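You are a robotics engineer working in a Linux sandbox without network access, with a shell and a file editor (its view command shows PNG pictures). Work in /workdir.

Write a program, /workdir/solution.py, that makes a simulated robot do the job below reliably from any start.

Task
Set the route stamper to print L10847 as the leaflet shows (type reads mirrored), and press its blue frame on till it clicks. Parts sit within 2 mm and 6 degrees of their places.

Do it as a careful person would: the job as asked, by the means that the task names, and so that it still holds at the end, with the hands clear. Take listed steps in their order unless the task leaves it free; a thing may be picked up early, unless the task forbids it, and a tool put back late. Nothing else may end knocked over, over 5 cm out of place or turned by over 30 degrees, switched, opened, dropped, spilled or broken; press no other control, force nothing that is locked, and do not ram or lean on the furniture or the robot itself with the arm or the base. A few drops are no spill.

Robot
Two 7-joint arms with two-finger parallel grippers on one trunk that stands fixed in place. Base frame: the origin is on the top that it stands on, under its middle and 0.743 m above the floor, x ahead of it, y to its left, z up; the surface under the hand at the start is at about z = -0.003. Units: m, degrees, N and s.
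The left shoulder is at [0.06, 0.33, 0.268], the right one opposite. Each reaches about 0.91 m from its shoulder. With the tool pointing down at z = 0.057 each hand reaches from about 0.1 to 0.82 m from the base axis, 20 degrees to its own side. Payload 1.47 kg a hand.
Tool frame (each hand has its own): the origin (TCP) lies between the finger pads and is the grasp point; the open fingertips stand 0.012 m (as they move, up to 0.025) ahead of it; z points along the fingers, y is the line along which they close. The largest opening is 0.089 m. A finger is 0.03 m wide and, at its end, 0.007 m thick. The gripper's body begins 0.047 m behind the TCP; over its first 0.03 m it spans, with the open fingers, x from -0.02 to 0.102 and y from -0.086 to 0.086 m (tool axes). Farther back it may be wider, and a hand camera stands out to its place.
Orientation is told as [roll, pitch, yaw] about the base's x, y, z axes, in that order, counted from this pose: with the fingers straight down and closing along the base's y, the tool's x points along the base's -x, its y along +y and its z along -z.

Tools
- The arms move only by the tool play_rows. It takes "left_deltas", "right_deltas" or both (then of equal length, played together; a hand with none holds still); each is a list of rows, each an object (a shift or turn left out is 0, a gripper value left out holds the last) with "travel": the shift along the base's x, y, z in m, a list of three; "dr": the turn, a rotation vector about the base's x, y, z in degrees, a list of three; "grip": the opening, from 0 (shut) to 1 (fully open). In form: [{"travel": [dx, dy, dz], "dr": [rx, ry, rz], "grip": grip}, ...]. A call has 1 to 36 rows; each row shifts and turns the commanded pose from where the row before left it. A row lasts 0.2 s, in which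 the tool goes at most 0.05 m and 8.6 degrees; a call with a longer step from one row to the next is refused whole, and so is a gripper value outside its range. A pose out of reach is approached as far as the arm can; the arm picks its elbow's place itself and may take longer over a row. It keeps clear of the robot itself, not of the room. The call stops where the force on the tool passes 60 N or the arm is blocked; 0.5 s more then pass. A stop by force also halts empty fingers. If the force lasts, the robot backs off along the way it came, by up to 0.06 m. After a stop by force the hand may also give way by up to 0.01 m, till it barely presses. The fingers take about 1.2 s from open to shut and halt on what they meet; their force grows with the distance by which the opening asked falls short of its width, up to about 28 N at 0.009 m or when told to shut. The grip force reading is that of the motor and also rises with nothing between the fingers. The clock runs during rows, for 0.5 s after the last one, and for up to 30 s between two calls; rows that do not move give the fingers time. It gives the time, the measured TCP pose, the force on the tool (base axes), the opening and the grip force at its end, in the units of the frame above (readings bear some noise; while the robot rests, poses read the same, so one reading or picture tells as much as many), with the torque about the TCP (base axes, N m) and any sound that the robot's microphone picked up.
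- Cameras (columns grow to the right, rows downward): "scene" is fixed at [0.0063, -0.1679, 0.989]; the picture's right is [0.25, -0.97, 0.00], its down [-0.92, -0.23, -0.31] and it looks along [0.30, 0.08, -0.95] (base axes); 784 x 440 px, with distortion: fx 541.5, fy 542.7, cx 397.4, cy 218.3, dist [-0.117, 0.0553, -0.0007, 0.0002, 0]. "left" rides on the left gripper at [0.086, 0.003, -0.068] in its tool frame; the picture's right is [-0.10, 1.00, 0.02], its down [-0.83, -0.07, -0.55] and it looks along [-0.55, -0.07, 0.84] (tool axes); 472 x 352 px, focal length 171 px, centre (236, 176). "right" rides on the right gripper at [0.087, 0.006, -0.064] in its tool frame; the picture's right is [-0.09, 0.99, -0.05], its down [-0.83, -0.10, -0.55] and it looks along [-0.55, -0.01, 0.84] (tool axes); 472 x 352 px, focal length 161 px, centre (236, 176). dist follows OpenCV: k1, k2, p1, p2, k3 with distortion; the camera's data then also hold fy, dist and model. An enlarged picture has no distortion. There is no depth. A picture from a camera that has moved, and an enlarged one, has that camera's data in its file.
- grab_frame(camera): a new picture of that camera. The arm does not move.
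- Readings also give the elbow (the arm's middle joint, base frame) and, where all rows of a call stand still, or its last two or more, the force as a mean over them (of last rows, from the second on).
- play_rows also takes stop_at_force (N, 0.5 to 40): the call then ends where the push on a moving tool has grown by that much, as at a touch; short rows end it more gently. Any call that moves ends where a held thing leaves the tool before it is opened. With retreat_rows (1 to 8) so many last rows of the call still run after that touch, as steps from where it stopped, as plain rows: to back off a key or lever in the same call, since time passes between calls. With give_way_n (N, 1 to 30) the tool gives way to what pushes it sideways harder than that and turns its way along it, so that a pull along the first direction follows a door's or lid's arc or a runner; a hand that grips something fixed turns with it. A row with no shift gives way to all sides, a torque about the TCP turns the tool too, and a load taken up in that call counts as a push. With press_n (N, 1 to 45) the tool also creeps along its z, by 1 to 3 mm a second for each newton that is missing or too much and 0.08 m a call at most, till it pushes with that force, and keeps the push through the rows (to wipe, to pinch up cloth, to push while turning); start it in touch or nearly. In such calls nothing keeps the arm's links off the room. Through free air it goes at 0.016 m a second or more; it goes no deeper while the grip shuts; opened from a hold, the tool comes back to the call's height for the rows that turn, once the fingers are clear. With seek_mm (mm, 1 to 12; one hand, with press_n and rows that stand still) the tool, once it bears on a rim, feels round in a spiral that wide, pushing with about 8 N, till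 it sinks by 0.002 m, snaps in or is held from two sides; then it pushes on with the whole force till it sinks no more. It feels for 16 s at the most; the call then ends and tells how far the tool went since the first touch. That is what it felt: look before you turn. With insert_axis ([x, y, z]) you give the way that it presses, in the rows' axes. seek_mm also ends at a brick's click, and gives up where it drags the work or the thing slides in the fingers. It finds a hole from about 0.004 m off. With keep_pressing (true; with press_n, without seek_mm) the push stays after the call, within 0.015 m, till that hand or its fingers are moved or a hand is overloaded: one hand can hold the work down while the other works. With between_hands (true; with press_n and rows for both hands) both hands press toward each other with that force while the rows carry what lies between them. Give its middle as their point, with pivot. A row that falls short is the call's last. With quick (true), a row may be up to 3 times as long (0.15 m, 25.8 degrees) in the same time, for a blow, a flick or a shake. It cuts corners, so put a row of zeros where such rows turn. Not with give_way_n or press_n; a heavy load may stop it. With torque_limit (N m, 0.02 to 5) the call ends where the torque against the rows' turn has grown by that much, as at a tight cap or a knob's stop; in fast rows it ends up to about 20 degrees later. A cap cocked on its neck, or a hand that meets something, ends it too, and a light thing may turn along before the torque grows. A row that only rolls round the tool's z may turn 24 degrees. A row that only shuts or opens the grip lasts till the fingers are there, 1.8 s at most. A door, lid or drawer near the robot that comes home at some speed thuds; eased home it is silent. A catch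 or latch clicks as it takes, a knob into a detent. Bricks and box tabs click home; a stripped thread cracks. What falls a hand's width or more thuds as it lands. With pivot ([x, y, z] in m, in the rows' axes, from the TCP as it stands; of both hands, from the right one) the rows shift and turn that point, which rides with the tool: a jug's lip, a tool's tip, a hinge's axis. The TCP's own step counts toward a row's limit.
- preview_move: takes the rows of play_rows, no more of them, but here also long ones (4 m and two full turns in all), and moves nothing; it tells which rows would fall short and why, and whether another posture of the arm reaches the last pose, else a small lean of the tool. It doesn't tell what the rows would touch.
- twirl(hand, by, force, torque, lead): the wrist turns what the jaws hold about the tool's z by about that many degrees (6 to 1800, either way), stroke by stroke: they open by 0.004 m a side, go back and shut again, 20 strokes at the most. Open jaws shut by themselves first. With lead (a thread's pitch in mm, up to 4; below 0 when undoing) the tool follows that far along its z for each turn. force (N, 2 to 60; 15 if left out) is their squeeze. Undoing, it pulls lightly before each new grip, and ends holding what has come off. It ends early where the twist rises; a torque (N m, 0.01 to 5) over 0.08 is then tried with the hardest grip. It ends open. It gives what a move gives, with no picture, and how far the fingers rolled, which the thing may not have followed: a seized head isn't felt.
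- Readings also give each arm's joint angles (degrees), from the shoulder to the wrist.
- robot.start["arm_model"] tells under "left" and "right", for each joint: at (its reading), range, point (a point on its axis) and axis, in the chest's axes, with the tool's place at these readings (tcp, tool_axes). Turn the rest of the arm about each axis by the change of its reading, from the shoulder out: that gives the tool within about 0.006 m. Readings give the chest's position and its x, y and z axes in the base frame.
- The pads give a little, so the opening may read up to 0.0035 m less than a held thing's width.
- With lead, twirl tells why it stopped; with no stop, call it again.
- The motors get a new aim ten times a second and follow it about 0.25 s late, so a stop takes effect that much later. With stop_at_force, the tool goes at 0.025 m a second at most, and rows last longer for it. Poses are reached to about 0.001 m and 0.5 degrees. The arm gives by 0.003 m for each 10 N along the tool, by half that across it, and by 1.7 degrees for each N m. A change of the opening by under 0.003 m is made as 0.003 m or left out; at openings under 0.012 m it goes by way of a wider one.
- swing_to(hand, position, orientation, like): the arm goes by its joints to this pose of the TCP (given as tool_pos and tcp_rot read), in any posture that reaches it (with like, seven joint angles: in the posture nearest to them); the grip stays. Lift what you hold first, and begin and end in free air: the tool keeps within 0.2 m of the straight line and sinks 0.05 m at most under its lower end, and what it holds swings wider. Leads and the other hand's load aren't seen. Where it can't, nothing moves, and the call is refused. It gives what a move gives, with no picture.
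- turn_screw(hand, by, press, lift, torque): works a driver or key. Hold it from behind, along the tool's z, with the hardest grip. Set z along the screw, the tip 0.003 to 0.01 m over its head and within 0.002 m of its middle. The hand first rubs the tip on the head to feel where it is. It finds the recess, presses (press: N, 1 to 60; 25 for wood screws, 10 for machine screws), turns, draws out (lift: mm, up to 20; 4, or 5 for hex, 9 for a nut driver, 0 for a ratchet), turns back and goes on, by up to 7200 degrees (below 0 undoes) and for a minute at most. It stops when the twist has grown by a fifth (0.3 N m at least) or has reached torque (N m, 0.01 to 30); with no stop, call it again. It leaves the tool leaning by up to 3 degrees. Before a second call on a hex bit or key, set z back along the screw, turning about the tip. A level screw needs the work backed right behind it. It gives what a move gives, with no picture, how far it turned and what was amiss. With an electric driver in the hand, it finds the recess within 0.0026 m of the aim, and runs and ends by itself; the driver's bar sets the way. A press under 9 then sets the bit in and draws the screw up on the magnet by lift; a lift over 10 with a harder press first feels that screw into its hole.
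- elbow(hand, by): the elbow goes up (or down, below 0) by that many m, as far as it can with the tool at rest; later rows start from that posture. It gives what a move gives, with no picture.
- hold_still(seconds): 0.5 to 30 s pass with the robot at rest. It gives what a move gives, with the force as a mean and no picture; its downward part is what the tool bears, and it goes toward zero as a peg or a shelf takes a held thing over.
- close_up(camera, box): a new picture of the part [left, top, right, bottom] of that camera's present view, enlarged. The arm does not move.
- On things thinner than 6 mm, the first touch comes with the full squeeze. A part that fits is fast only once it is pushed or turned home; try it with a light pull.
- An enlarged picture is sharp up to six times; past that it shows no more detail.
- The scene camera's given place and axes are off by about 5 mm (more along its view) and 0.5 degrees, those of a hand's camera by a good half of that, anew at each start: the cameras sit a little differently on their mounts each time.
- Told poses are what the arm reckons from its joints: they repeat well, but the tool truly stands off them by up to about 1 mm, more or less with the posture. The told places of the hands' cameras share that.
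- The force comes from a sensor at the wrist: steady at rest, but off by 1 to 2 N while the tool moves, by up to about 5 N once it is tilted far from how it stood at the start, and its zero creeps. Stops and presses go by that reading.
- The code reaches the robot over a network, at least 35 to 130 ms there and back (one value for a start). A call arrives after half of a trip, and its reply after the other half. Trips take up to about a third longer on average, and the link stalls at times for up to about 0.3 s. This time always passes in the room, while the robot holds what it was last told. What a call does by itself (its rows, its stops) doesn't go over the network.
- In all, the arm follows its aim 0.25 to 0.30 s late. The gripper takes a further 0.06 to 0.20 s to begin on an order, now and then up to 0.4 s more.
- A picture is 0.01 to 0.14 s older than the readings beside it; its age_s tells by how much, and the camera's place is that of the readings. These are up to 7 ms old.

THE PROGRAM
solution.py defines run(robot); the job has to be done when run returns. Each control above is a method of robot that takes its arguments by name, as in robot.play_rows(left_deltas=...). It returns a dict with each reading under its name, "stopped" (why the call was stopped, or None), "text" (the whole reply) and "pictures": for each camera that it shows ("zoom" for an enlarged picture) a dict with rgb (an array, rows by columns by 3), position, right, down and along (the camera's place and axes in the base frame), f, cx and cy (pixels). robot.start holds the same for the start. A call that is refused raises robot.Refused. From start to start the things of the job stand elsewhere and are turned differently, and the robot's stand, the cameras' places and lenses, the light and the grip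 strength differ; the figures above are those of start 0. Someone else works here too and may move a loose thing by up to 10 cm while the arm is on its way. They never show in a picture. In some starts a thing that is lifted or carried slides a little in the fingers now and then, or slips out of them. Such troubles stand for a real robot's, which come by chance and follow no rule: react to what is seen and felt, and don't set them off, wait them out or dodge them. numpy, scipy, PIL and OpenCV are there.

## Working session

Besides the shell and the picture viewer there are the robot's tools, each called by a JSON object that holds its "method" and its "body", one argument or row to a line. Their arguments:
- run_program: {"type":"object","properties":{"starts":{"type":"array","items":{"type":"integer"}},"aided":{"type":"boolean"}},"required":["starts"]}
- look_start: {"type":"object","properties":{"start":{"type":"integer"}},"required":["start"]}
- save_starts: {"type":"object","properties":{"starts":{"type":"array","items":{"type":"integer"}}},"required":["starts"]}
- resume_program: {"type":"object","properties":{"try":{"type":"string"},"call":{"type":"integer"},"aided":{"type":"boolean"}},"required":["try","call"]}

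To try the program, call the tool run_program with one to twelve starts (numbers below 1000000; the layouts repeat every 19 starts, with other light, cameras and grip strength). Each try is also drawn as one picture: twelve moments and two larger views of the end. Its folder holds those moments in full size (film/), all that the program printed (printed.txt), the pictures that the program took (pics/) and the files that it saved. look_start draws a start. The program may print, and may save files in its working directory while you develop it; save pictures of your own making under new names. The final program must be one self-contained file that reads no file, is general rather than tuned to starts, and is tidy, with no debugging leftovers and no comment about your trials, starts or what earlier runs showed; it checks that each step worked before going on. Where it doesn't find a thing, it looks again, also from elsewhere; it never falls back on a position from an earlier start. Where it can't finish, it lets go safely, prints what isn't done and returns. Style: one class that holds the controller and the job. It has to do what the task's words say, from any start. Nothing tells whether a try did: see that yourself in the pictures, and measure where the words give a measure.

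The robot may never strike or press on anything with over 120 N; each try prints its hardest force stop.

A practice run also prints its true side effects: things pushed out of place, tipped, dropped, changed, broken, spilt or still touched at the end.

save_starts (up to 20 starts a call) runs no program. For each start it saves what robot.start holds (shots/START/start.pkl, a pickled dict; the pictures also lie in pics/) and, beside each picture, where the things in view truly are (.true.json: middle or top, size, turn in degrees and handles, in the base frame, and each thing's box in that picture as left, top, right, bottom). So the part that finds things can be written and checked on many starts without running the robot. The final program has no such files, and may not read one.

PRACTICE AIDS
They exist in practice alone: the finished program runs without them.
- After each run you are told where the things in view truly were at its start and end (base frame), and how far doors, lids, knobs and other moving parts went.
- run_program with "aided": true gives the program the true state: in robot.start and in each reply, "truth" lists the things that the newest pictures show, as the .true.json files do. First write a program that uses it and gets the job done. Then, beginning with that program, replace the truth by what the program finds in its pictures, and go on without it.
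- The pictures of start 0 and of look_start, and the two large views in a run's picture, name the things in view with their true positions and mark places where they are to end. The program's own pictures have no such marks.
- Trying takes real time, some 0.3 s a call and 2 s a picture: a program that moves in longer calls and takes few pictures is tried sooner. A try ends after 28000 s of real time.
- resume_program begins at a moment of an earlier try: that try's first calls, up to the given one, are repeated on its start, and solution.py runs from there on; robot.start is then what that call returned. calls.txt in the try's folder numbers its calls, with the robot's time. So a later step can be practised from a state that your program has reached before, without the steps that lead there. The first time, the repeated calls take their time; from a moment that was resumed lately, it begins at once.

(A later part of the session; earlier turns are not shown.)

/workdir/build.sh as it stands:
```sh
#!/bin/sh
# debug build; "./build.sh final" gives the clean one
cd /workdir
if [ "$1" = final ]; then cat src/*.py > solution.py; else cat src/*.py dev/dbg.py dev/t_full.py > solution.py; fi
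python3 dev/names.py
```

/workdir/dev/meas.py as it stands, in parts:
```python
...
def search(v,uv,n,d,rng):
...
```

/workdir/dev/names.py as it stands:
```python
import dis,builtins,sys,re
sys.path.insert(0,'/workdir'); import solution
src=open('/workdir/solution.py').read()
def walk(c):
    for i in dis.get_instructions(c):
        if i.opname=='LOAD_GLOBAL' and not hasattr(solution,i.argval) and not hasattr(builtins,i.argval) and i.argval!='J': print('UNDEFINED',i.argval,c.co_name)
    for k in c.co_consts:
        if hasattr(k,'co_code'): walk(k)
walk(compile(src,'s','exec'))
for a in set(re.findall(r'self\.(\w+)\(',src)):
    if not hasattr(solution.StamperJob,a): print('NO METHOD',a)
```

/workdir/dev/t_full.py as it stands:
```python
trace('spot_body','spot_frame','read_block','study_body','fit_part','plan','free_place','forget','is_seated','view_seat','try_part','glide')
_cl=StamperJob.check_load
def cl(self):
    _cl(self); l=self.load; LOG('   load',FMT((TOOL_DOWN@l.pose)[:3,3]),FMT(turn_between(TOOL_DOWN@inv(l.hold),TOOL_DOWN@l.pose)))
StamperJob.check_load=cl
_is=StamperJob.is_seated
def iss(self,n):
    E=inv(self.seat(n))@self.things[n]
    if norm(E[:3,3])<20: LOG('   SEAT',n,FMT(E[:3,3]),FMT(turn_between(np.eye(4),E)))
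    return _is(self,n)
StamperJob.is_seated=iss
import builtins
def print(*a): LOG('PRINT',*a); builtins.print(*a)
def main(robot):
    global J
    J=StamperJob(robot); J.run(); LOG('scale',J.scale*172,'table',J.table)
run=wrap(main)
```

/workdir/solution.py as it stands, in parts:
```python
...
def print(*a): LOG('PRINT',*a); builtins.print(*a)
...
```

{"method": "run_program", "body": {
  "starts": [100,380013,20,126],
  "aided": true
}}

```text
start 100: the program ran to its end; ended at 411 s after 463 calls; force stops 0; side effects: none; picture: runs/050_start100/film.png
truly, at the start (base frame, m): route stamper body middle [0.288, -0.064, 0.014], turned -80.0 degrees; figure four type block middle [0.261, 0.236, 0.015], turned 163.0 degrees; figure zero type block middle [0.214, 0.104, 0.015], turned -110.0 degrees; figure seven type block middle [0.385, 0.082, 0.007], turned -69.0 degrees; figure one type block middle [0.346, 0.252, 0.015], turned -111.0 degrees; letter l type block middle [0.408, 0.281, 0.013], turned -140.0 degrees; figure eight type block middle [0.229, 0.049, 0.001], turned -122.0 degrees; blue locking frame middle [0.338, -0.284, 0.011], turned -112.0 degrees; route stamper leaflet middle [0.592, -0.051, 0.124], turned -82.0 degrees; figure three type block middle [0.387, 0.185, 0.015], turned -81.0 degrees; frame rest middle [0.344, -0.268, -0.001], turned -99.0 degrees; type board middle [0.311, 0.173, -0.004], turned -81.0 degrees; figure six type block middle [0.319, 0.122, 0.015], turned -84.0 degrees; letter h type block middle [0.236, 0.161, 0.015], turned -81.0 degrees
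truly, at the end (base frame, m): route stamper body middle [0.288, -0.061, 0.014], turned -80.0 degrees; figure four type block middle [0.282, -0.029, 0.03], turned -80.0 degrees; figure zero type block middle [0.29, -0.072, 0.03], turned 100.0 degrees; figure seven type block middle [0.278, -0.007, 0.03], turned -80.0 degrees; figure one type block middle [0.294, -0.094, 0.03], turned -80.0 degrees; letter l type block middle [0.298, -0.115, 0.03], turned -80.0 degrees; figure eight type block middle [0.286, -0.05, 0.03], turned -80.0 degrees; blue locking frame middle [0.288, -0.061, 0.034], turned -80.0 degrees; figure six type block middle [0.319, 0.122, 0.015], turned -84.0 degrees; frame rest middle [0.344, -0.268, -0.001], turned -99.0 degrees; letter h type block middle [0.236, 0.161, 0.015], turned -81.0 degrees; type board middle [0.311, 0.173, -0.004], turned -81.0 degrees; figure three type block middle [0.387, 0.185, 0.015], turned -81.0 degrees; route stamper leaflet middle [0.592, -0.051, 0.124], turned -82.0 degrees
The stamper is set to print L10847 and its frame has clicked on.

start 380013: the program ran to its end; ended at 322 s after 353 calls; force stops 0; side effects: none; picture: runs/050_start380013/film.png
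truly, at the start (base frame, m): route stamper body middle [0.262, 0.014, 0.013], turned -123.0 degrees; figure four type block middle [0.267, 0.379, 0.013], turned 36.0 degrees; figure zero type block middle [0.366, 0.29, 0.013], turned 179.0 degrees; figure seven type block middle [0.437, 0.347, 0.013], turned -91.0 degrees; figure one type block middle [0.258, 0.224, 0.013], turned 180.0 degrees; letter l type block middle [0.418, 0.202, 0.013], turned -70.0 degrees; figure eight type block middle [0.342, 0.165, 0.005], turned 83.0 degrees; blue locking frame middle [0.202, -0.192, 0.007], turned -61.0 degrees; route stamper leaflet middle [0.569, 0.096, 0.123], turned -97.0 degrees; figure three type block middle [0.435, 0.276, 0.013], turned -100.0 degrees; type board middle [0.362, 0.289, -0.005], turned -100.0 degrees; letter h type block middle [0.288, 0.302, 0.013], turned -100.0 degrees; figure six type block middle [0.352, 0.233, 0.013], turned -103.0 degrees; frame rest middle [0.228, -0.198, -0.001], turned -117.0 degrees
truly, at the end (base frame, m): route stamper body middle [0.262, 0.016, 0.013], turned -123.0 degrees; figure four type block middle [0.28, 0.043, 0.028], turned -123.0 degrees; figure zero type block middle [0.256, 0.007, 0.028], turned -123.0 degrees; figure seven type block middle [0.291, 0.061, 0.028], turned -123.0 degrees; figure one type block middle [0.245, -0.011, 0.028], turned -123.0 degrees; letter l type block middle [0.233, -0.029, 0.028], turned -124.0 degrees; figure eight type block middle [0.268, 0.026, 0.028], turned -123.0 degrees; blue locking frame middle [0.262, 0.016, 0.032], turned -123.0 degrees; frame rest middle [0.228, -0.198, -0.001], turned -117.0 degrees; figure six type block middle [0.352, 0.233, 0.013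], turned -103.0 degrees; route stamper leaflet middle [0.569, 0.096, 0.123], turned -97.0 degrees; letter h type block middle [0.288, 0.302, 0.013], turned -100.0 degrees; type board middle [0.362, 0.289, -0.005], turned -100.0 degrees; figure three type block middle [0.435, 0.276, 0.013], turned -100.0 degrees
The stamper is set to print L10847 and its frame has clicked on.

start 20: the program ran to its end; ended at 347 s after 357 calls; force stops 0; side effects: none; picture: runs/050_start20/film.png
truly, at the start (base frame, m): route stamper body middle [0.218, -0.18, 0.023], turned 2.0 degrees; figure four type block middle [0.267, 0.131, 0.023], turned -63.0 degrees; figure zero type block middle [0.201, 0.117, 0.023], turned -178.0 degrees; figure seven type block middle [0.357, 0.116, 0.023], turned -137.0 degrees; figure one type block middle [0.199, 0.168, 0.02], turned -13.0 degrees; letter l type block middle [0.315, 0.142, 0.023], turned -93.0 degrees; figure eight type block middle [0.348, -0.019, 0.023], turned 27.0 degrees; blue locking frame middle [0.236, -0.411, 0.017], turned 163.0 degrees; figure three type block middle [0.353, 0.07, 0.023], turned -87.0 degrees; route stamper leaflet middle [0.512, -0.172, 0.131], turned -91.0 degrees; type board middle [0.281, 0.066, 0.003], turned -87.0 degrees; figure six type block middle [0.284, 0.009, 0.023], turned -90.0 degrees; letter h type block middle [0.209, 0.062, 0.023], turned -87.0 degrees; frame rest middle [0.22, -0.422, 0.007], turned -90.0 degrees
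truly, at the end (base frame, m): route stamper body middle [0.219, -0.179, 0.023], turned 2.0 degrees; figure four type block middle [0.254, -0.178, 0.041], turned -178.0 degrees; figure zero type block middle [0.206, -0.18, 0.041], turned -178.0 degrees; figure seven type block middle [0.278, -0.177, 0.041], turned -178.0 degrees; figure one type block middle [0.182, -0.18, 0.041], turned 2.0 degrees; letter l type block middle [0.158, -0.181, 0.041], turned -178.0 degrees; figure eight type block middle [0.23, -0.179, 0.041], turned -178.0 degrees; blue locking frame middle [0.219, -0.179, 0.045], turned -178.0 degrees; figure six type block middle [0.284, 0.009, 0.023], turned -90.0 degrees; letter h type block middle [0.209, 0.062, 0.023], turned -87.0 degrees; frame rest middle [0.22, -0.422, 0.007], turned -90.0 degrees; route stamper leaflet middle [0.512, -0.172, 0.131], turned -91.0 degrees; type board middle [0.281, 0.066, 0.003], turned -87.0 degrees; figure three type block middle [0.353, 0.07, 0.023], turned -87.0 degrees
The stamper is set to print L10847 and its frame has clicked on.

start 126: the program ran to its end; ended at 310 s after 361 calls; force stops 0; side effects: none; picture: runs/050_start126/film.png
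truly, at the start (base frame, m): route stamper body middle [0.286, -0.088, 0.021], turned 2.0 degrees; figure four type block middle [0.286, 0.034, 0.022], turned 160.0 degrees; figure zero type block middle [0.249, -0.008, 0.018], turned -6.0 degrees; figure seven type block middle [0.356, 0.089, 0.022], turned 85.0 degrees; figure one type block middle [0.325, 0.146, 0.022], turned -20.0 degrees; letter l type block middle [0.433, 0.16, 0.022], turned -66.0 degrees; figure eight type block middle [0.27, 0.145, 0.022], turned 91.0 degrees; blue locking frame middle [0.245, -0.386, 0.019], turned -108.0 degrees; route stamper leaflet middle [0.557, -0.137, 0.13], turned -97.0 degrees; figure three type block middle [0.407, 0.088, 0.022], turned -93.0 degrees; type board middle [0.334, 0.091, 0.002], turned -93.0 degrees; figure six type block middle [0.331, 0.038, 0.022], turned -96.0 degrees; letter h type block middle [0.26, 0.095, 0.022], turned -93.0 degrees; frame rest middle [0.245, -0.386, 0.006], turned -108.0 degrees
truly, at the end (base frame, m): route stamper body middle [0.286, -0.086, 0.021], turned 2.0 degrees; figure four type block middle [0.321, -0.084, 0.038], turned -178.0 degrees; figure zero type block middle [0.275, -0.086, 0.038], turned 2.0 degrees; figure seven type block middle [0.344, -0.083, 0.038], turned -178.0 degrees; figure one type block middle [0.252, -0.087, 0.038], turned 2.0 degrees; letter l type block middle [0.228, -0.088, 0.038], turned -177.0 degrees; figure eight type block middle [0.298, -0.085, 0.038], turned -178.0 degrees; blue locking frame middle [0.286, -0.086, 0.042], turned -178.0 degrees; figure six type block middle [0.331, 0.038, 0.022], turned -96.0 degrees; letter h type block middle [0.26, 0.095, 0.022],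 turned -93.0 degrees; type board middle [0.334, 0.091, 0.002], turned -93.0 degrees; figure three type block middle [0.407, 0.088, 0.022], turned -93.0 degrees; route stamper leaflet middle [0.557, -0.137, 0.13], turned -97.0 degrees; frame rest middle [0.245, -0.386, 0.006], turned -108.0 degrees
The stamper is set to print L10847 and its frame has clicked on.
```

```bash
cd /workdir && python3 - <<'E'
import glob,re
for f in sorted(glob.glob('/workdir/runs/050*/log.txt')):
    L=open(f).read().split('\n')
    R=[(float(m.group(1)),float(m.group(2))*1000,'S'*('stopped' in l)+'!'*('snap' in l)) for l in L[-14:] if (m:=re.search(r'F \[[^,]*, [^,]*, ([^\]]*)\] w (\S+)',l))]
    print(f[14:-8],*[f'{a:.0f}/{b:.1f}{c}' for a,b,c in R])
E
./build.sh final; cmp solution.py <(cat src/*.py) && echo clean; awk 'length>120' solution.py; grep -c "truth\|pickle" solution.py
```

```text
050_start100 3/27.4 14/27.7 22/28.1 32/25.1 41/25.5! 3/27.7S 0/35.0 0/35.0 0/35.0
050_start126 0/34.7 2/34.7S 2/28.1 11/28.4 22/28.8 30/25.6! 2/25.6 0/32.8 1/32.8 0/32.8
050_start20 0/35.9 1/35.9S 2/29.2 12/29.2 25/30.0 36/28.9! 0/29.6S 0/36.6 0/36.6 -0/36.6
050_start380013 -0/31.9 1/31.5S 1/25.8 16/26.2 26/30.8 42/27.4! 1/30.0S 0/37.2 0/37.2 0/37.2
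clean
0
```

{"method": "run_program", "body": {
  "starts": [950000,950002,950005,950006,950007,950008,950011,950014,950015,950017]
}}

```text
start 950000: the program ran to its end; ended at 1169 s after 1474 calls; force stops 0; side effects: none; picture: runs/051_start950000/film.png
truly, at the start (base frame, m): route stamper body middle [0.331, -0.159, 0.02], turned -179.0 degrees; figure four type block middle [0.362, 0.092, 0.021], turned 63.0 degrees; figure zero type block middle [0.227, 0.004, 0.017], turned 61.0 degrees; figure seven type block middle [0.309, 0.004, 0.021], turned 6.0 degrees; figure one type block middle [0.36, 0.14, 0.021], turned -101.0 degrees; letter l type block middle [0.243, 0.154, 0.013], turned -9.0 degrees; figure eight type block middle [0.43, -0.038, 0.021], turned 3.0 degrees; blue locking frame middle [0.251, -0.406, 0.015], turned 19.0 degrees; figure three type block middle [0.432, 0.051, 0.021], turned -100.0 degrees; figure six type block middle [0.351, 0.005, 0.021], turned -103.0 degrees; letter h type block middle [0.292, 0.076, 0.021], turned -100.0 degrees; route stamper leaflet middle [0.58, -0.166, 0.13], turned -94.0 degrees; type board middle [0.362, 0.063, 0.001], turned -100.0 degrees; frame rest middle [0.247, -0.396, 0.005], turned -92.0 degrees
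truly, at the end (base frame, m): route stamper body middle [0.334, -0.159, 0.02], turned -179.0 degrees; figure four type block middle [0.368, -0.158, 0.037], turned -179.0 degrees; figure zero type block middle [0.322, -0.159, 0.037], turned -179.0 degrees; figure seven type block middle [0.391, -0.158, 0.037], turned -179.0 degrees; figure one type block middle [0.3, -0.159, 0.037], turned -179.0 degrees; letter l type block middle [0.277, -0.16, 0.037], turned -179.0 degrees; figure eight type block middle [0.346, -0.159, 0.037], turned -179.0 degrees; blue locking frame middle [0.334, -0.159, 0.041], turned 1.0 degrees; figure six type block middle [0.351, 0.005, 0.021], turned -103.0 degrees; route stamper leaflet middle [0.58, -0.166, 0.13], turned -94.0 degrees; figure three type block middle [0.432, 0.051, 0.021], turned -100.0 degrees; type board middle [0.362, 0.063, 0.001], turned -100.0 degrees; letter h type block middle [0.292, 0.076, 0.021], turned -100.0 degrees; frame rest middle [0.247, -0.396, 0.005], turned -92.0 degrees
Setback with block 1: it is not where it was seen.
Setback with block 1: it is not where it was seen.
Setback with block 8: it slipped out of the fingers.
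Setback with block 8: it is not where it was seen.
Setback with block 8: it is not where it was seen.
Setback with block 8: it is not where it was seen.
Setback with block 8: it is not where it was seen.
Setback with block 8: it is not where it was seen.
The stamper is set to print L10847 and its frame has clicked on.

start 950002: the program ran to its end; ended at 327 s after 345 calls; force stops 0; side effects: none; picture: runs/051_start950002/film.png
truly, at the start (base frame, m): route stamper body middle [0.229, -0.151, 0.014], turned -92.0 degrees; figure four type block middle [0.241, 0.161, 0.015], turned 180.0 degrees; figure zero type block middle [0.183, 0.102, 0.015], turned -40.0 degrees; figure seven type block middle [0.338, 0.168, 0.015], turned -1.0 degrees; figure one type block middle [0.262, 0.18, 0.015], turned -8.0 degrees; letter l type block middle [0.318, -0.001, 0.015], turned 117.0 degrees; figure eight type block middle [0.365, 0.014, 0.015], turned -51.0 degrees; blue locking frame middle [0.203, -0.382, 0.012], turned -101.0 degrees; route stamper leaflet middle [0.498, -0.146, 0.125], turned -96.0 degrees; figure three type block middle [0.355, 0.081, 0.015], turned -99.0 degrees; type board middle [0.286, 0.092, -0.004], turned -99.0 degrees; figure six type block middle [0.277, 0.033, 0.015], turned -102.0 degrees; letter h type block middle [0.218, 0.102, 0.015], turned -99.0 degrees; small orange t-shirt middle [0.428, -0.563, 0.019], its own corners (two of the hem, then the upper outer ends) [[0.514, -0.549, -0.006], [0.45, -0.508, -0.006], [0.379, -0.486, -0.007], [0.49, -0.641, -0.007]], the middle of its top edge [0.335, -0.56, -0.002], 21% lying open; frame rest middle [0.203, -0.382, 0.0], turned -101.0 degrees
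truly, at the end (base frame, m): route stamper body middle [0.23, -0.15, 0.014], turned -92.0 degrees; figure four type block middle [0.232, -0.117, 0.03], turned -92.0 degrees; figure zero type block middle [0.23, -0.161, 0.03], turned -92.0 degrees; figure seven type block middle [0.233, -0.096, 0.03], turned -92.0 degrees; figure one type block middle [0.229, -0.183, 0.03], turned 88.0 degrees; letter l type block middle [0.228, -0.204, 0.03], turned -92.0 degrees; figure eight type block middle [0.231, -0.139, 0.03], turned -92.0 degrees; blue locking frame middle [0.23, -0.15, 0.034], turned 88.0 degrees; figure six type block middle [0.277, 0.033, 0.015], turned -102.0 degrees; route stamper leaflet middle [0.498, -0.146, 0.125], turned -96.0 degrees; frame rest middle [0.203, -0.382, 0.0], turned -101.0 degrees; letter h type block middle [0.218, 0.102, 0.015], turned -99.0 degrees; type board middle [0.286, 0.092, -0.004], turned -99.0 degrees; figure three type block middle [0.355, 0.081, 0.015], turned -99.0 degrees
Setback with the frame: the fingers met something.
The stamper is set to print L10847 and its frame has clicked on.

start 950005: the program ran to its end; ended at 382 s after 423 calls; force stops 0; side effects: none; picture: runs/051_start950005/film.png
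truly, at the start (base frame, m): route stamper body middle [0.288, -0.064, 0.014], turned -80.0 degrees; figure four type block middle [0.261, 0.236, 0.015], turned 163.0 degrees; figure zero type block middle [0.214, 0.104, 0.015], turned -110.0 degrees; figure seven type block middle [0.385, 0.082, 0.007], turned -69.0 degrees; figure one type block middle [0.346, 0.252, 0.015], turned -111.0 degrees; letter l type block middle [0.407, 0.288, 0.011], turned -138.0 degrees; figure eight type block middle [0.229, 0.047, 0.001], turned -120.0 degrees; blue locking frame middle [0.338, -0.284, 0.011], turned -112.0 degrees; route stamper leaflet middle [0.592, -0.051, 0.124], turned -82.0 degrees; figure three type block middle [0.387, 0.185, 0.015], turned -81.0 degrees; figure six type block middle [0.319, 0.122, 0.015], turned -84.0 degrees; type board middle [0.311, 0.173, -0.004], turned -81.0 degrees; letter h type block middle [0.236, 0.161, 0.015], turned -81.0 degrees; frame rest middle [0.344, -0.268, -0.001], turned -99.0 degrees
truly, at the end (base frame, m): route stamper body middle [0.287, -0.065, 0.014], turned -80.0 degrees; figure four type block middle [0.281, -0.033, 0.03], turned -80.0 degrees; figure zero type block middle [0.289, -0.076, 0.03], turned 100.0 degrees; figure seven type block middle [0.277, -0.011, 0.03], turned -80.0 degrees; figure one type block middle [0.293, -0.098, 0.03], turned -80.0 degrees; letter l type block middle [0.297, -0.12, 0.03], turned -80.0 degrees; figure eight type block middle [0.285, -0.054, 0.03], turned -80.0 degrees; blue locking frame middle [0.287, -0.065, 0.034], turned -80.0 degrees; figure six type block middle [0.323, 0.121, 0.015], turned -83.0 degrees; frame rest middle [0.344, -0.268, -0.001],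 turned -99.0 degrees; letter h type block middle [0.238, 0.159, 0.015], turned -80.0 degrees; type board middle [0.314, 0.172, -0.004], turned -80.0 degrees; route stamper leaflet middle [0.592, -0.051, 0.124], turned -82.0 degrees; figure three type block middle [0.389, 0.185, 0.015], turned -80.0 degrees
Setback with block 8: it slipped out of the fingers.
The stamper is set to print L10847 and its frame has clicked on.

start 950006: the program ran to its end; ended at 863 s after 611 calls; force stops 0; side effects: none; picture: runs/051_start950006/film.png
truly, at the start (base frame, m): route stamper body middle [0.285, -0.046, 0.018], turned 82.0 degrees; figure four type block middle [0.236, 0.263, 0.02], turned -59.0 degrees; figure zero type block middle [0.091, 0.099, 0.012], turned 127.0 degrees; figure seven type block middle [0.176, 0.254, 0.02], turned 54.0 degrees; figure one type block middle [0.031, 0.198, 0.012], turned 14.0 degrees; letter l type block middle [0.108, 0.236, 0.02], turned -86.0 degrees; figure eight type block middle [0.216, 0.31, 0.012], turned 63.0 degrees; blue locking frame middle [0.371, -0.258, 0.014], turned 66.0 degrees; route stamper leaflet middle [0.445, 0.195, 0.13], turned -62.0 degrees; figure six type block middle [0.221, 0.138, 0.02], turned -68.0 degrees; figure three type block middle [0.259, 0.215, 0.02], turned -65.0 degrees; type board middle [0.198, 0.186, 0.002], turned -65.0 degrees; letter h type block middle [0.138, 0.157, 0.02], turned -65.0 degrees; frame rest middle [0.389, -0.257, 0.006], turned -46.0 degrees
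truly, at the end (base frame, m): route stamper body middle [0.286, -0.046, 0.018], turned 82.0 degrees; figure four type block middle [0.29, -0.014, 0.034], turned -98.0 degrees; figure zero type block middle [0.285, -0.056, 0.034], turned 82.0 degrees; figure seven type block middle [0.293, 0.006, 0.034], turned -98.0 degrees; figure one type block middle [0.282, -0.076, 0.034], turned -98.0 degrees; letter l type block middle [0.279, -0.097, 0.034], turned -98.0 degrees; figure eight type block middle [0.288, -0.035, 0.034], turned -98.0 degrees; blue locking frame middle [0.286, -0.046, 0.037], turned 82.0 degrees; figure six type block middle [0.221, 0.138, 0.02], turned -68.0 degrees; frame rest middle [0.389, -0.257, 0.006], turned -46.0 degrees; route stamper leaflet middle [0.445, 0.195, 0.13], turned -62.0 degrees; letter h type block middle [0.138, 0.157, 0.02], turned -65.0 degrees; type board middle [0.198, 0.186, 0.002], turned -65.0 degrees; figure three type block middle [0.259, 0.215, 0.02], turned -65.0 degrees
Setback with block L: it is not where it was seen.
The stamper is set to print L10847 and its frame has clicked on.

start 950007: the program ran to its end; ended at 347 s after 379 calls; force stops 0; side effects: none; picture: runs/051_start950007/film.png
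truly, at the start (base frame, m): route stamper body middle [0.249, -0.206, 0.021], turned 171.0 degrees; figure four type block middle [0.297, 0.145, 0.021], turned 95.0 degrees; figure zero type block middle [0.375, 0.088, 0.021], turned 175.0 degrees; figure seven type block middle [0.272, -0.046, 0.018], turned -26.0 degrees; figure one type block middle [0.398, 0.122, 0.021], turned 152.0 degrees; letter l type block middle [0.447, 0.073, 0.021], turned -10.0 degrees; figure eight type block middle [0.27, 0.019, 0.021], turned -64.0 degrees; blue locking frame middle [0.21, -0.401, 0.018], turned 83.0 degrees; route stamper leaflet middle [0.516, -0.252, 0.131], turned -105.0 degrees; figure three type block middle [0.426, 0.035, 0.021], turned -101.0 degrees; figure six type block middle [0.342, -0.007, 0.021], turned -104.0 degrees; letter h type block middle [0.279, 0.063, 0.021], turned -101.0 degrees; type board middle [0.352, 0.049, 0.002], turned -101.0 degrees; frame rest middle [0.195, -0.423, 0.006], turned -96.0 degrees
truly, at the end (base frame, m): route stamper body middle [0.251, -0.205, 0.021], turned 172.0 degrees; figure four type block middle [0.217, -0.2, 0.039], turned -8.0 degrees; figure zero type block middle [0.263, -0.207, 0.039], turned -8.0 degrees; figure seven type block middle [0.194, -0.197, 0.039], turned -9.0 degrees; figure one type block middle [0.286, -0.211, 0.039], turned -8.0 degrees; letter l type block middle [0.309, -0.214, 0.039], turned -8.0 degrees; figure eight type block middle [0.24, -0.203, 0.039], turned -8.0 degrees; blue locking frame middle [0.251, -0.205, 0.042], turned 172.0 degrees; figure six type block middle [0.342, -0.007, 0.021], turned -104.0 degrees; route stamper leaflet middle [0.516, -0.252, 0.131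], turned -105.0 degrees; frame rest middle [0.195, -0.423, 0.006], turned -96.0 degrees; letter h type block middle [0.279, 0.063, 0.021], turned -101.0 degrees; type board middle [0.352, 0.049, 0.002], turned -101.0 degrees; figure three type block middle [0.426, 0.035, 0.021], turned -101.0 degrees
Setback with block 4: it slipped out of the fingers.
The stamper is set to print L10847 and its frame has clicked on.

start 950008: the program ran to its end; ended at 344 s after 371 calls; force stops 0; side effects: none; picture: runs/051_start950008/film.png
truly, at the start (base frame, m): route stamper body middle [0.314, 0.039, 0.015], turned -68.0 degrees; figure four type block middle [0.26, 0.334, 0.016], turned 178.0 degrees; figure zero type block middle [0.305, 0.332, 0.016], turned 88.0 degrees; figure seven type block middle [0.3, 0.362, 0.016], turned 83.0 degrees; figure one type block middle [0.453, 0.224, 0.016], turned -18.0 degrees; letter l type block middle [0.23, 0.234, 0.008], turned -25.0 degrees; figure eight type block middle [0.376, 0.355, 0.016], turned -51.0 degrees; blue locking frame middle [0.216, -0.169, 0.013], turned -118.0 degrees; route stamper leaflet middle [0.573, 0.094, 0.124], turned -101.0 degrees; figure six type block middle [0.366, 0.241, 0.016], turned -93.0 degrees; figure three type block middle [0.44, 0.298, 0.016], turned -90.0 degrees; letter h type block middle [0.292, 0.298, 0.016], turned -90.0 degrees; type board middle [0.366, 0.298, -0.004], turned -90.0 degrees; frame rest middle [0.216, -0.169, 0.0], turned -118.0 degrees
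truly, at the end (base frame, m): route stamper body middle [0.316, 0.039, 0.015], turned -68.0 degrees; figure four type block middle [0.302, 0.072, 0.033], turned -68.0 degrees; figure zero type block middle [0.32, 0.028, 0.033], turned -68.0 degrees; figure seven type block middle [0.294, 0.094, 0.033], turned -68.0 degrees; figure one type block middle [0.329, 0.007, 0.033], turned -68.0 degrees; letter l type block middle [0.338, -0.015, 0.033], turned -68.0 degrees; figure eight type block middle [0.311, 0.05, 0.033], turned -68.0 degrees; blue locking frame middle [0.316, 0.039, 0.037], turned -68.0 degrees; figure six type block middle [0.366, 0.241, 0.016], turned -93.0 degrees; route stamper leaflet middle [0.573, 0.094, 0.124], turned -101.0 degrees; frame rest middle [0.216, -0.169, 0.0], turned -118.0 degrees; letter h type block middle [0.292, 0.298, 0.016], turned -90.0 degrees; type board middle [0.366, 0.298, -0.004], turned -90.0 degrees; figure three type block middle [0.44, 0.298, 0.016], turned -90.0 degrees
Setback with block 1: it is not where it was seen.
Setback with block 4: it slipped out of the fingers.
The stamper is set to print L10847 and its frame has clicked on.

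start 950011: the program ran to its end; ended at 386 s after 411 calls; force stops 0; side effects: none; picture: runs/051_start950011/film.png
truly, at the start (base frame, m): route stamper body middle [0.356, -0.125, 0.024], turned 42.0 degrees; figure four type block middle [0.242, 0.137, 0.024], turned -164.0 degrees; figure zero type block middle [0.342, 0.13, 0.024], turned -160.0 degrees; figure seven type block middle [0.373, 0.156, 0.024], turned 19.0 degrees; figure one type block middle [0.458, 0.058, 0.024], turned -16.0 degrees; letter l type block middle [0.261, 0.186, 0.024], turned 25.0 degrees; figure eight type block middle [0.462, 0.239, 0.01], turned -35.0 degrees; blue locking frame middle [0.337, -0.354, 0.021], turned -99.0 degrees; figure three type block middle [0.42, 0.122, 0.024], turned -88.0 degrees; type board middle [0.348, 0.12, 0.004], turned -88.0 degrees; figure six type block middle [0.349, 0.066, 0.024], turned -91.0 degrees; letter h type block middle [0.275, 0.118, 0.024], turned -88.0 degrees; route stamper leaflet middle [0.589, -0.048, 0.132], turned -89.0 degrees; frame rest middle [0.337, -0.354, 0.008], turned -99.0 degrees
truly, at the end (base frame, m): route stamper body middle [0.356, -0.125, 0.024], turned 42.0 degrees; figure four type block middle [0.382, -0.101, 0.041], turned -138.0 degrees; figure zero type block middle [0.347, -0.133, 0.041], turned -138.0 degrees; figure seven type block middle [0.4, -0.086, 0.041], turned -138.0 degrees; figure one type block middle [0.33, -0.149, 0.041], turned -138.0 degrees; letter l type block middle [0.312, -0.165, 0.041], turned -138.0 degrees; figure eight type block middle [0.365, -0.117, 0.041], turned -138.0 degrees; blue locking frame middle [0.356, -0.125, 0.045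], turned -138.0 degrees; figure six type block middle [0.349, 0.066, 0.024], turned -91.0 degrees; route stamper leaflet middle [0.589, -0.048, 0.132], turned -89.0 degrees; frame rest middle [0.337, -0.354, 0.008], turned -99.0 degrees; figure three type block middle [0.42, 0.122, 0.024], turned -88.0 degrees; letter h type block middle [0.275, 0.118, 0.024], turned -88.0 degrees; type board middle [0.348, 0.12, 0.004], turned -88.0 degrees
The stamper is set to print L10847 and its frame has clicked on.

start 950014: the program ran to its end; ended at 363 s after 370 calls; force stops 0; side effects: none; picture: runs/051_start950014/film.png
truly, at the start (base frame, m): route stamper body middle [0.305, -0.09, 0.018], turned -3.0 degrees; figure four type block middle [0.234, 0.17, 0.015], turned 60.0 degrees; figure zero type block middle [0.361, 0.176, 0.019], turned 47.0 degrees; figure seven type block middle [0.411, 0.015, 0.019], turned -69.0 degrees; figure one type block middle [0.435, 0.176, 0.019], turned -154.0 degrees; letter l type block middle [0.297, 0.029, 0.019], turned 85.0 degrees; figure eight type block middle [0.26, 0.063, 0.019], turned -56.0 degrees; blue locking frame middle [0.232, -0.359, 0.016], turned -115.0 degrees; route stamper leaflet middle [0.562, -0.201, 0.127], turned -99.0 degrees; figure six type block middle [0.352, 0.041, 0.019], turned -95.0 degrees; figure three type block middle [0.424, 0.098, 0.019], turned -92.0 degrees; type board middle [0.354, 0.101, -0.001], turned -92.0 degrees; letter h type block middle [0.284, 0.103, 0.019], turned -92.0 degrees; frame rest middle [0.232, -0.359, 0.003], turned -115.0 degrees; small orange t-shirt middle [0.476, -0.524, 0.022], its own corners (two of the hem, then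 the upper outer ends) [[0.525, -0.494, 0.013], [0.48, -0.509, 0.013], [0.454, -0.445, -0.004], [0.547, -0.533, -0.004]], the middle of its top edge [0.44, -0.53, -0.004], 20% lying open
truly, at the end (base frame, m): route stamper body middle [0.308, -0.09, 0.018], turned -3.0 degrees; figure four type block middle [0.273, -0.088, 0.036], turned -3.0 degrees; figure zero type block middle [0.32, -0.091, 0.036], turned 177.0 degrees; figure seven type block middle [0.25, -0.087, 0.036], turned -3.0 degrees; figure one type block middle [0.343, -0.091, 0.036], turned -3.0 degrees; letter l type block middle [0.366, -0.093, 0.036], turned -3.0 degrees; figure eight type block middle [0.296, -0.09, 0.036], turned -3.0 degrees; blue locking frame middle [0.308, -0.09, 0.039], turned 177.0 degrees; figure six type block middle [0.352, 0.041, 0.019], turned -95.0 degrees; letter h type block middle [0.284, 0.103, 0.019], turned -92.0 degrees; type board middle [0.354, 0.101, -0.001], turned -92.0 degrees; figure three type block middle [0.424, 0.098, 0.019], turned -92.0 degrees; route stamper leaflet middle [0.562, -0.201, 0.127], turned -99.0 degrees; frame rest middle [0.232, -0.36, 0.003], turned -115.0 degrees
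Setback with block 8: it slipped out of the fingers.
Setback with the frame: it slipped out of the fingers.
The stamper is set to print L10847 and its frame has clicked on.

start 950015: the program ran to its end; ended at 312 s after 338 calls; force stops 0; side effects: none; picture: runs/051_start950015/film.png
truly, at the start (base frame, m): route stamper body middle [0.235, -0.123, 0.015], turned -121.0 degrees; figure four type block middle [0.129, -0.031, 0.008], turned -81.0 degrees; figure zero type block middle [0.25, 0.002, 0.016], turned 81.0 degrees; figure seven type block middle [0.269, 0.114, 0.016], turned 148.0 degrees; figure one type block middle [0.195, 0.139, 0.016], turned 124.0 degrees; letter l type block middle [0.238, 0.068, 0.016], turned -149.0 degrees; figure eight type block middle [0.361, 0.145, 0.008], turned 46.0 degrees; blue locking frame middle [0.239, -0.36, 0.014], turned 135.0 degrees; route stamper leaflet middle [0.495, -0.116, 0.125], turned -87.0 degrees; figure three type block middle [0.315, 0.095, 0.016], turned -79.0 degrees; figure six type block middle [0.26, 0.025, 0.016], turned -82.0 degrees; type board middle [0.249, 0.082, -0.004], turned -79.0 degrees; letter h type block middle [0.183, 0.069, 0.016], turned -79.0 degrees; frame rest middle [0.238, -0.349, 0.001], turned -81.0 degrees
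truly, at the end (base frame, m): route stamper body middle [0.235, -0.123, 0.015], turned -122.0 degrees; figure four type block middle [0.253, -0.095, 0.032], turned -121.0 degrees; figure zero type block middle [0.229, -0.133, 0.032], turned -121.0 degrees; figure seven type block middle [0.265, -0.075, 0.032], turned -122.0 degrees; figure one type block middle [0.217, -0.153, 0.032], turned -122.0 degrees; letter l type block middle [0.206, -0.172, 0.032], turned -122.0 degrees; figure eight type block middle [0.241, -0.114, 0.032], turned -122.0 degrees; blue locking frame middle [0.235, -0.123, 0.036], turned -122.0 degrees; figure six type block middle [0.26, 0.025, 0.016], turned -82.0 degrees; letter h type block middle [0.183, 0.069, 0.016], turned -79.0 degrees; route stamper leaflet middle [0.495, -0.116, 0.125], turned -87.0 degrees; type board middle [0.249, 0.082, -0.004], turned -79.0 degrees; figure three type block middle [0.315, 0.095, 0.016], turned -79.0 degrees; frame rest middle [0.238, -0.349, 0.001], turned -81.0 degrees
The stamper is set to print L10847 and its frame has clicked on.

start 950017: the program ran to its end; ended at 404 s after 484 calls; force stops 0; side effects: none; picture: runs/051_start950017/film.png
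truly, at the start (base frame, m): route stamper body middle [0.334, -0.144, 0.019], turned 139.0 degrees; figure four type block middle [0.249, 0.226, 0.006], turned -148.0 degrees; figure zero type block middle [0.293, 0.032, 0.019], turned 92.0 degrees; figure seven type block middle [0.341, 0.214, 0.011], turned 58.0 degrees; figure one type block middle [0.349, 0.097, 0.019], turned 138.0 degrees; letter l type block middle [0.231, 0.065, 0.016], turned 75.0 degrees; figure eight type block middle [0.241, 0.13, 0.016], turned -49.0 degrees; blue locking frame middle [0.256, -0.331, 0.013], turned 171.0 degrees; letter h type block middle [0.289, 0.105, 0.019], turned -98.0 degrees; figure three type block middle [0.426, 0.086, 0.019], turned -98.0 degrees; figure six type block middle [0.35, 0.042, 0.019], turned -101.0 degrees; route stamper leaflet middle [0.58, -0.168, 0.128], turned -99.0 degrees; type board middle [0.357, 0.095, 0.0], turned -98.0 degrees; frame rest middle [0.253, -0.346, 0.004], turned -120.0 degrees
truly, at the end (base frame, m): route stamper body middle [0.336, -0.144, 0.019], turned 139.0 degrees; figure four type block middle [0.31, -0.121, 0.036], turned -41.0 degrees; figure zero type block middle [0.344, -0.152, 0.036], turned 138.0 degrees; figure seven type block middle [0.292, -0.106, 0.036], turned -41.0 degrees; figure one type block middle [0.361, -0.167, 0.036], turned 139.0 degrees; letter l type block middle [0.379, -0.182, 0.036], turned -42.0 degrees; figure eight type block middle [0.327, -0.137, 0.036], turned -42.0 degrees; blue locking frame middle [0.336, -0.144, 0.04], turned 139.0 degrees; figure six type block middle [0.35, 0.042, 0.019], turned -101.0 degrees; route stamper leaflet middle [0.58, -0.168, 0.128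], turned -99.0 degrees; frame rest middle [0.253, -0.346, 0.004], turned -120.0 degrees; figure three type block middle [0.426, 0.086, 0.019], turned -98.0 degrees; type board middle [0.357, 0.095, 0.0], turned -98.0 degrees; letter h type block middle [0.289, 0.105, 0.019], turned -98.0 degrees
The stamper is set to print L10847 and its frame has clicked on.
```

```bash
cd /workdir && cmp solution.py runs/051_start950017/solution.py && cmp solution.py <(cat src/*.py) && echo "final = tested clean build"
```

```text
final = tested clean build
```

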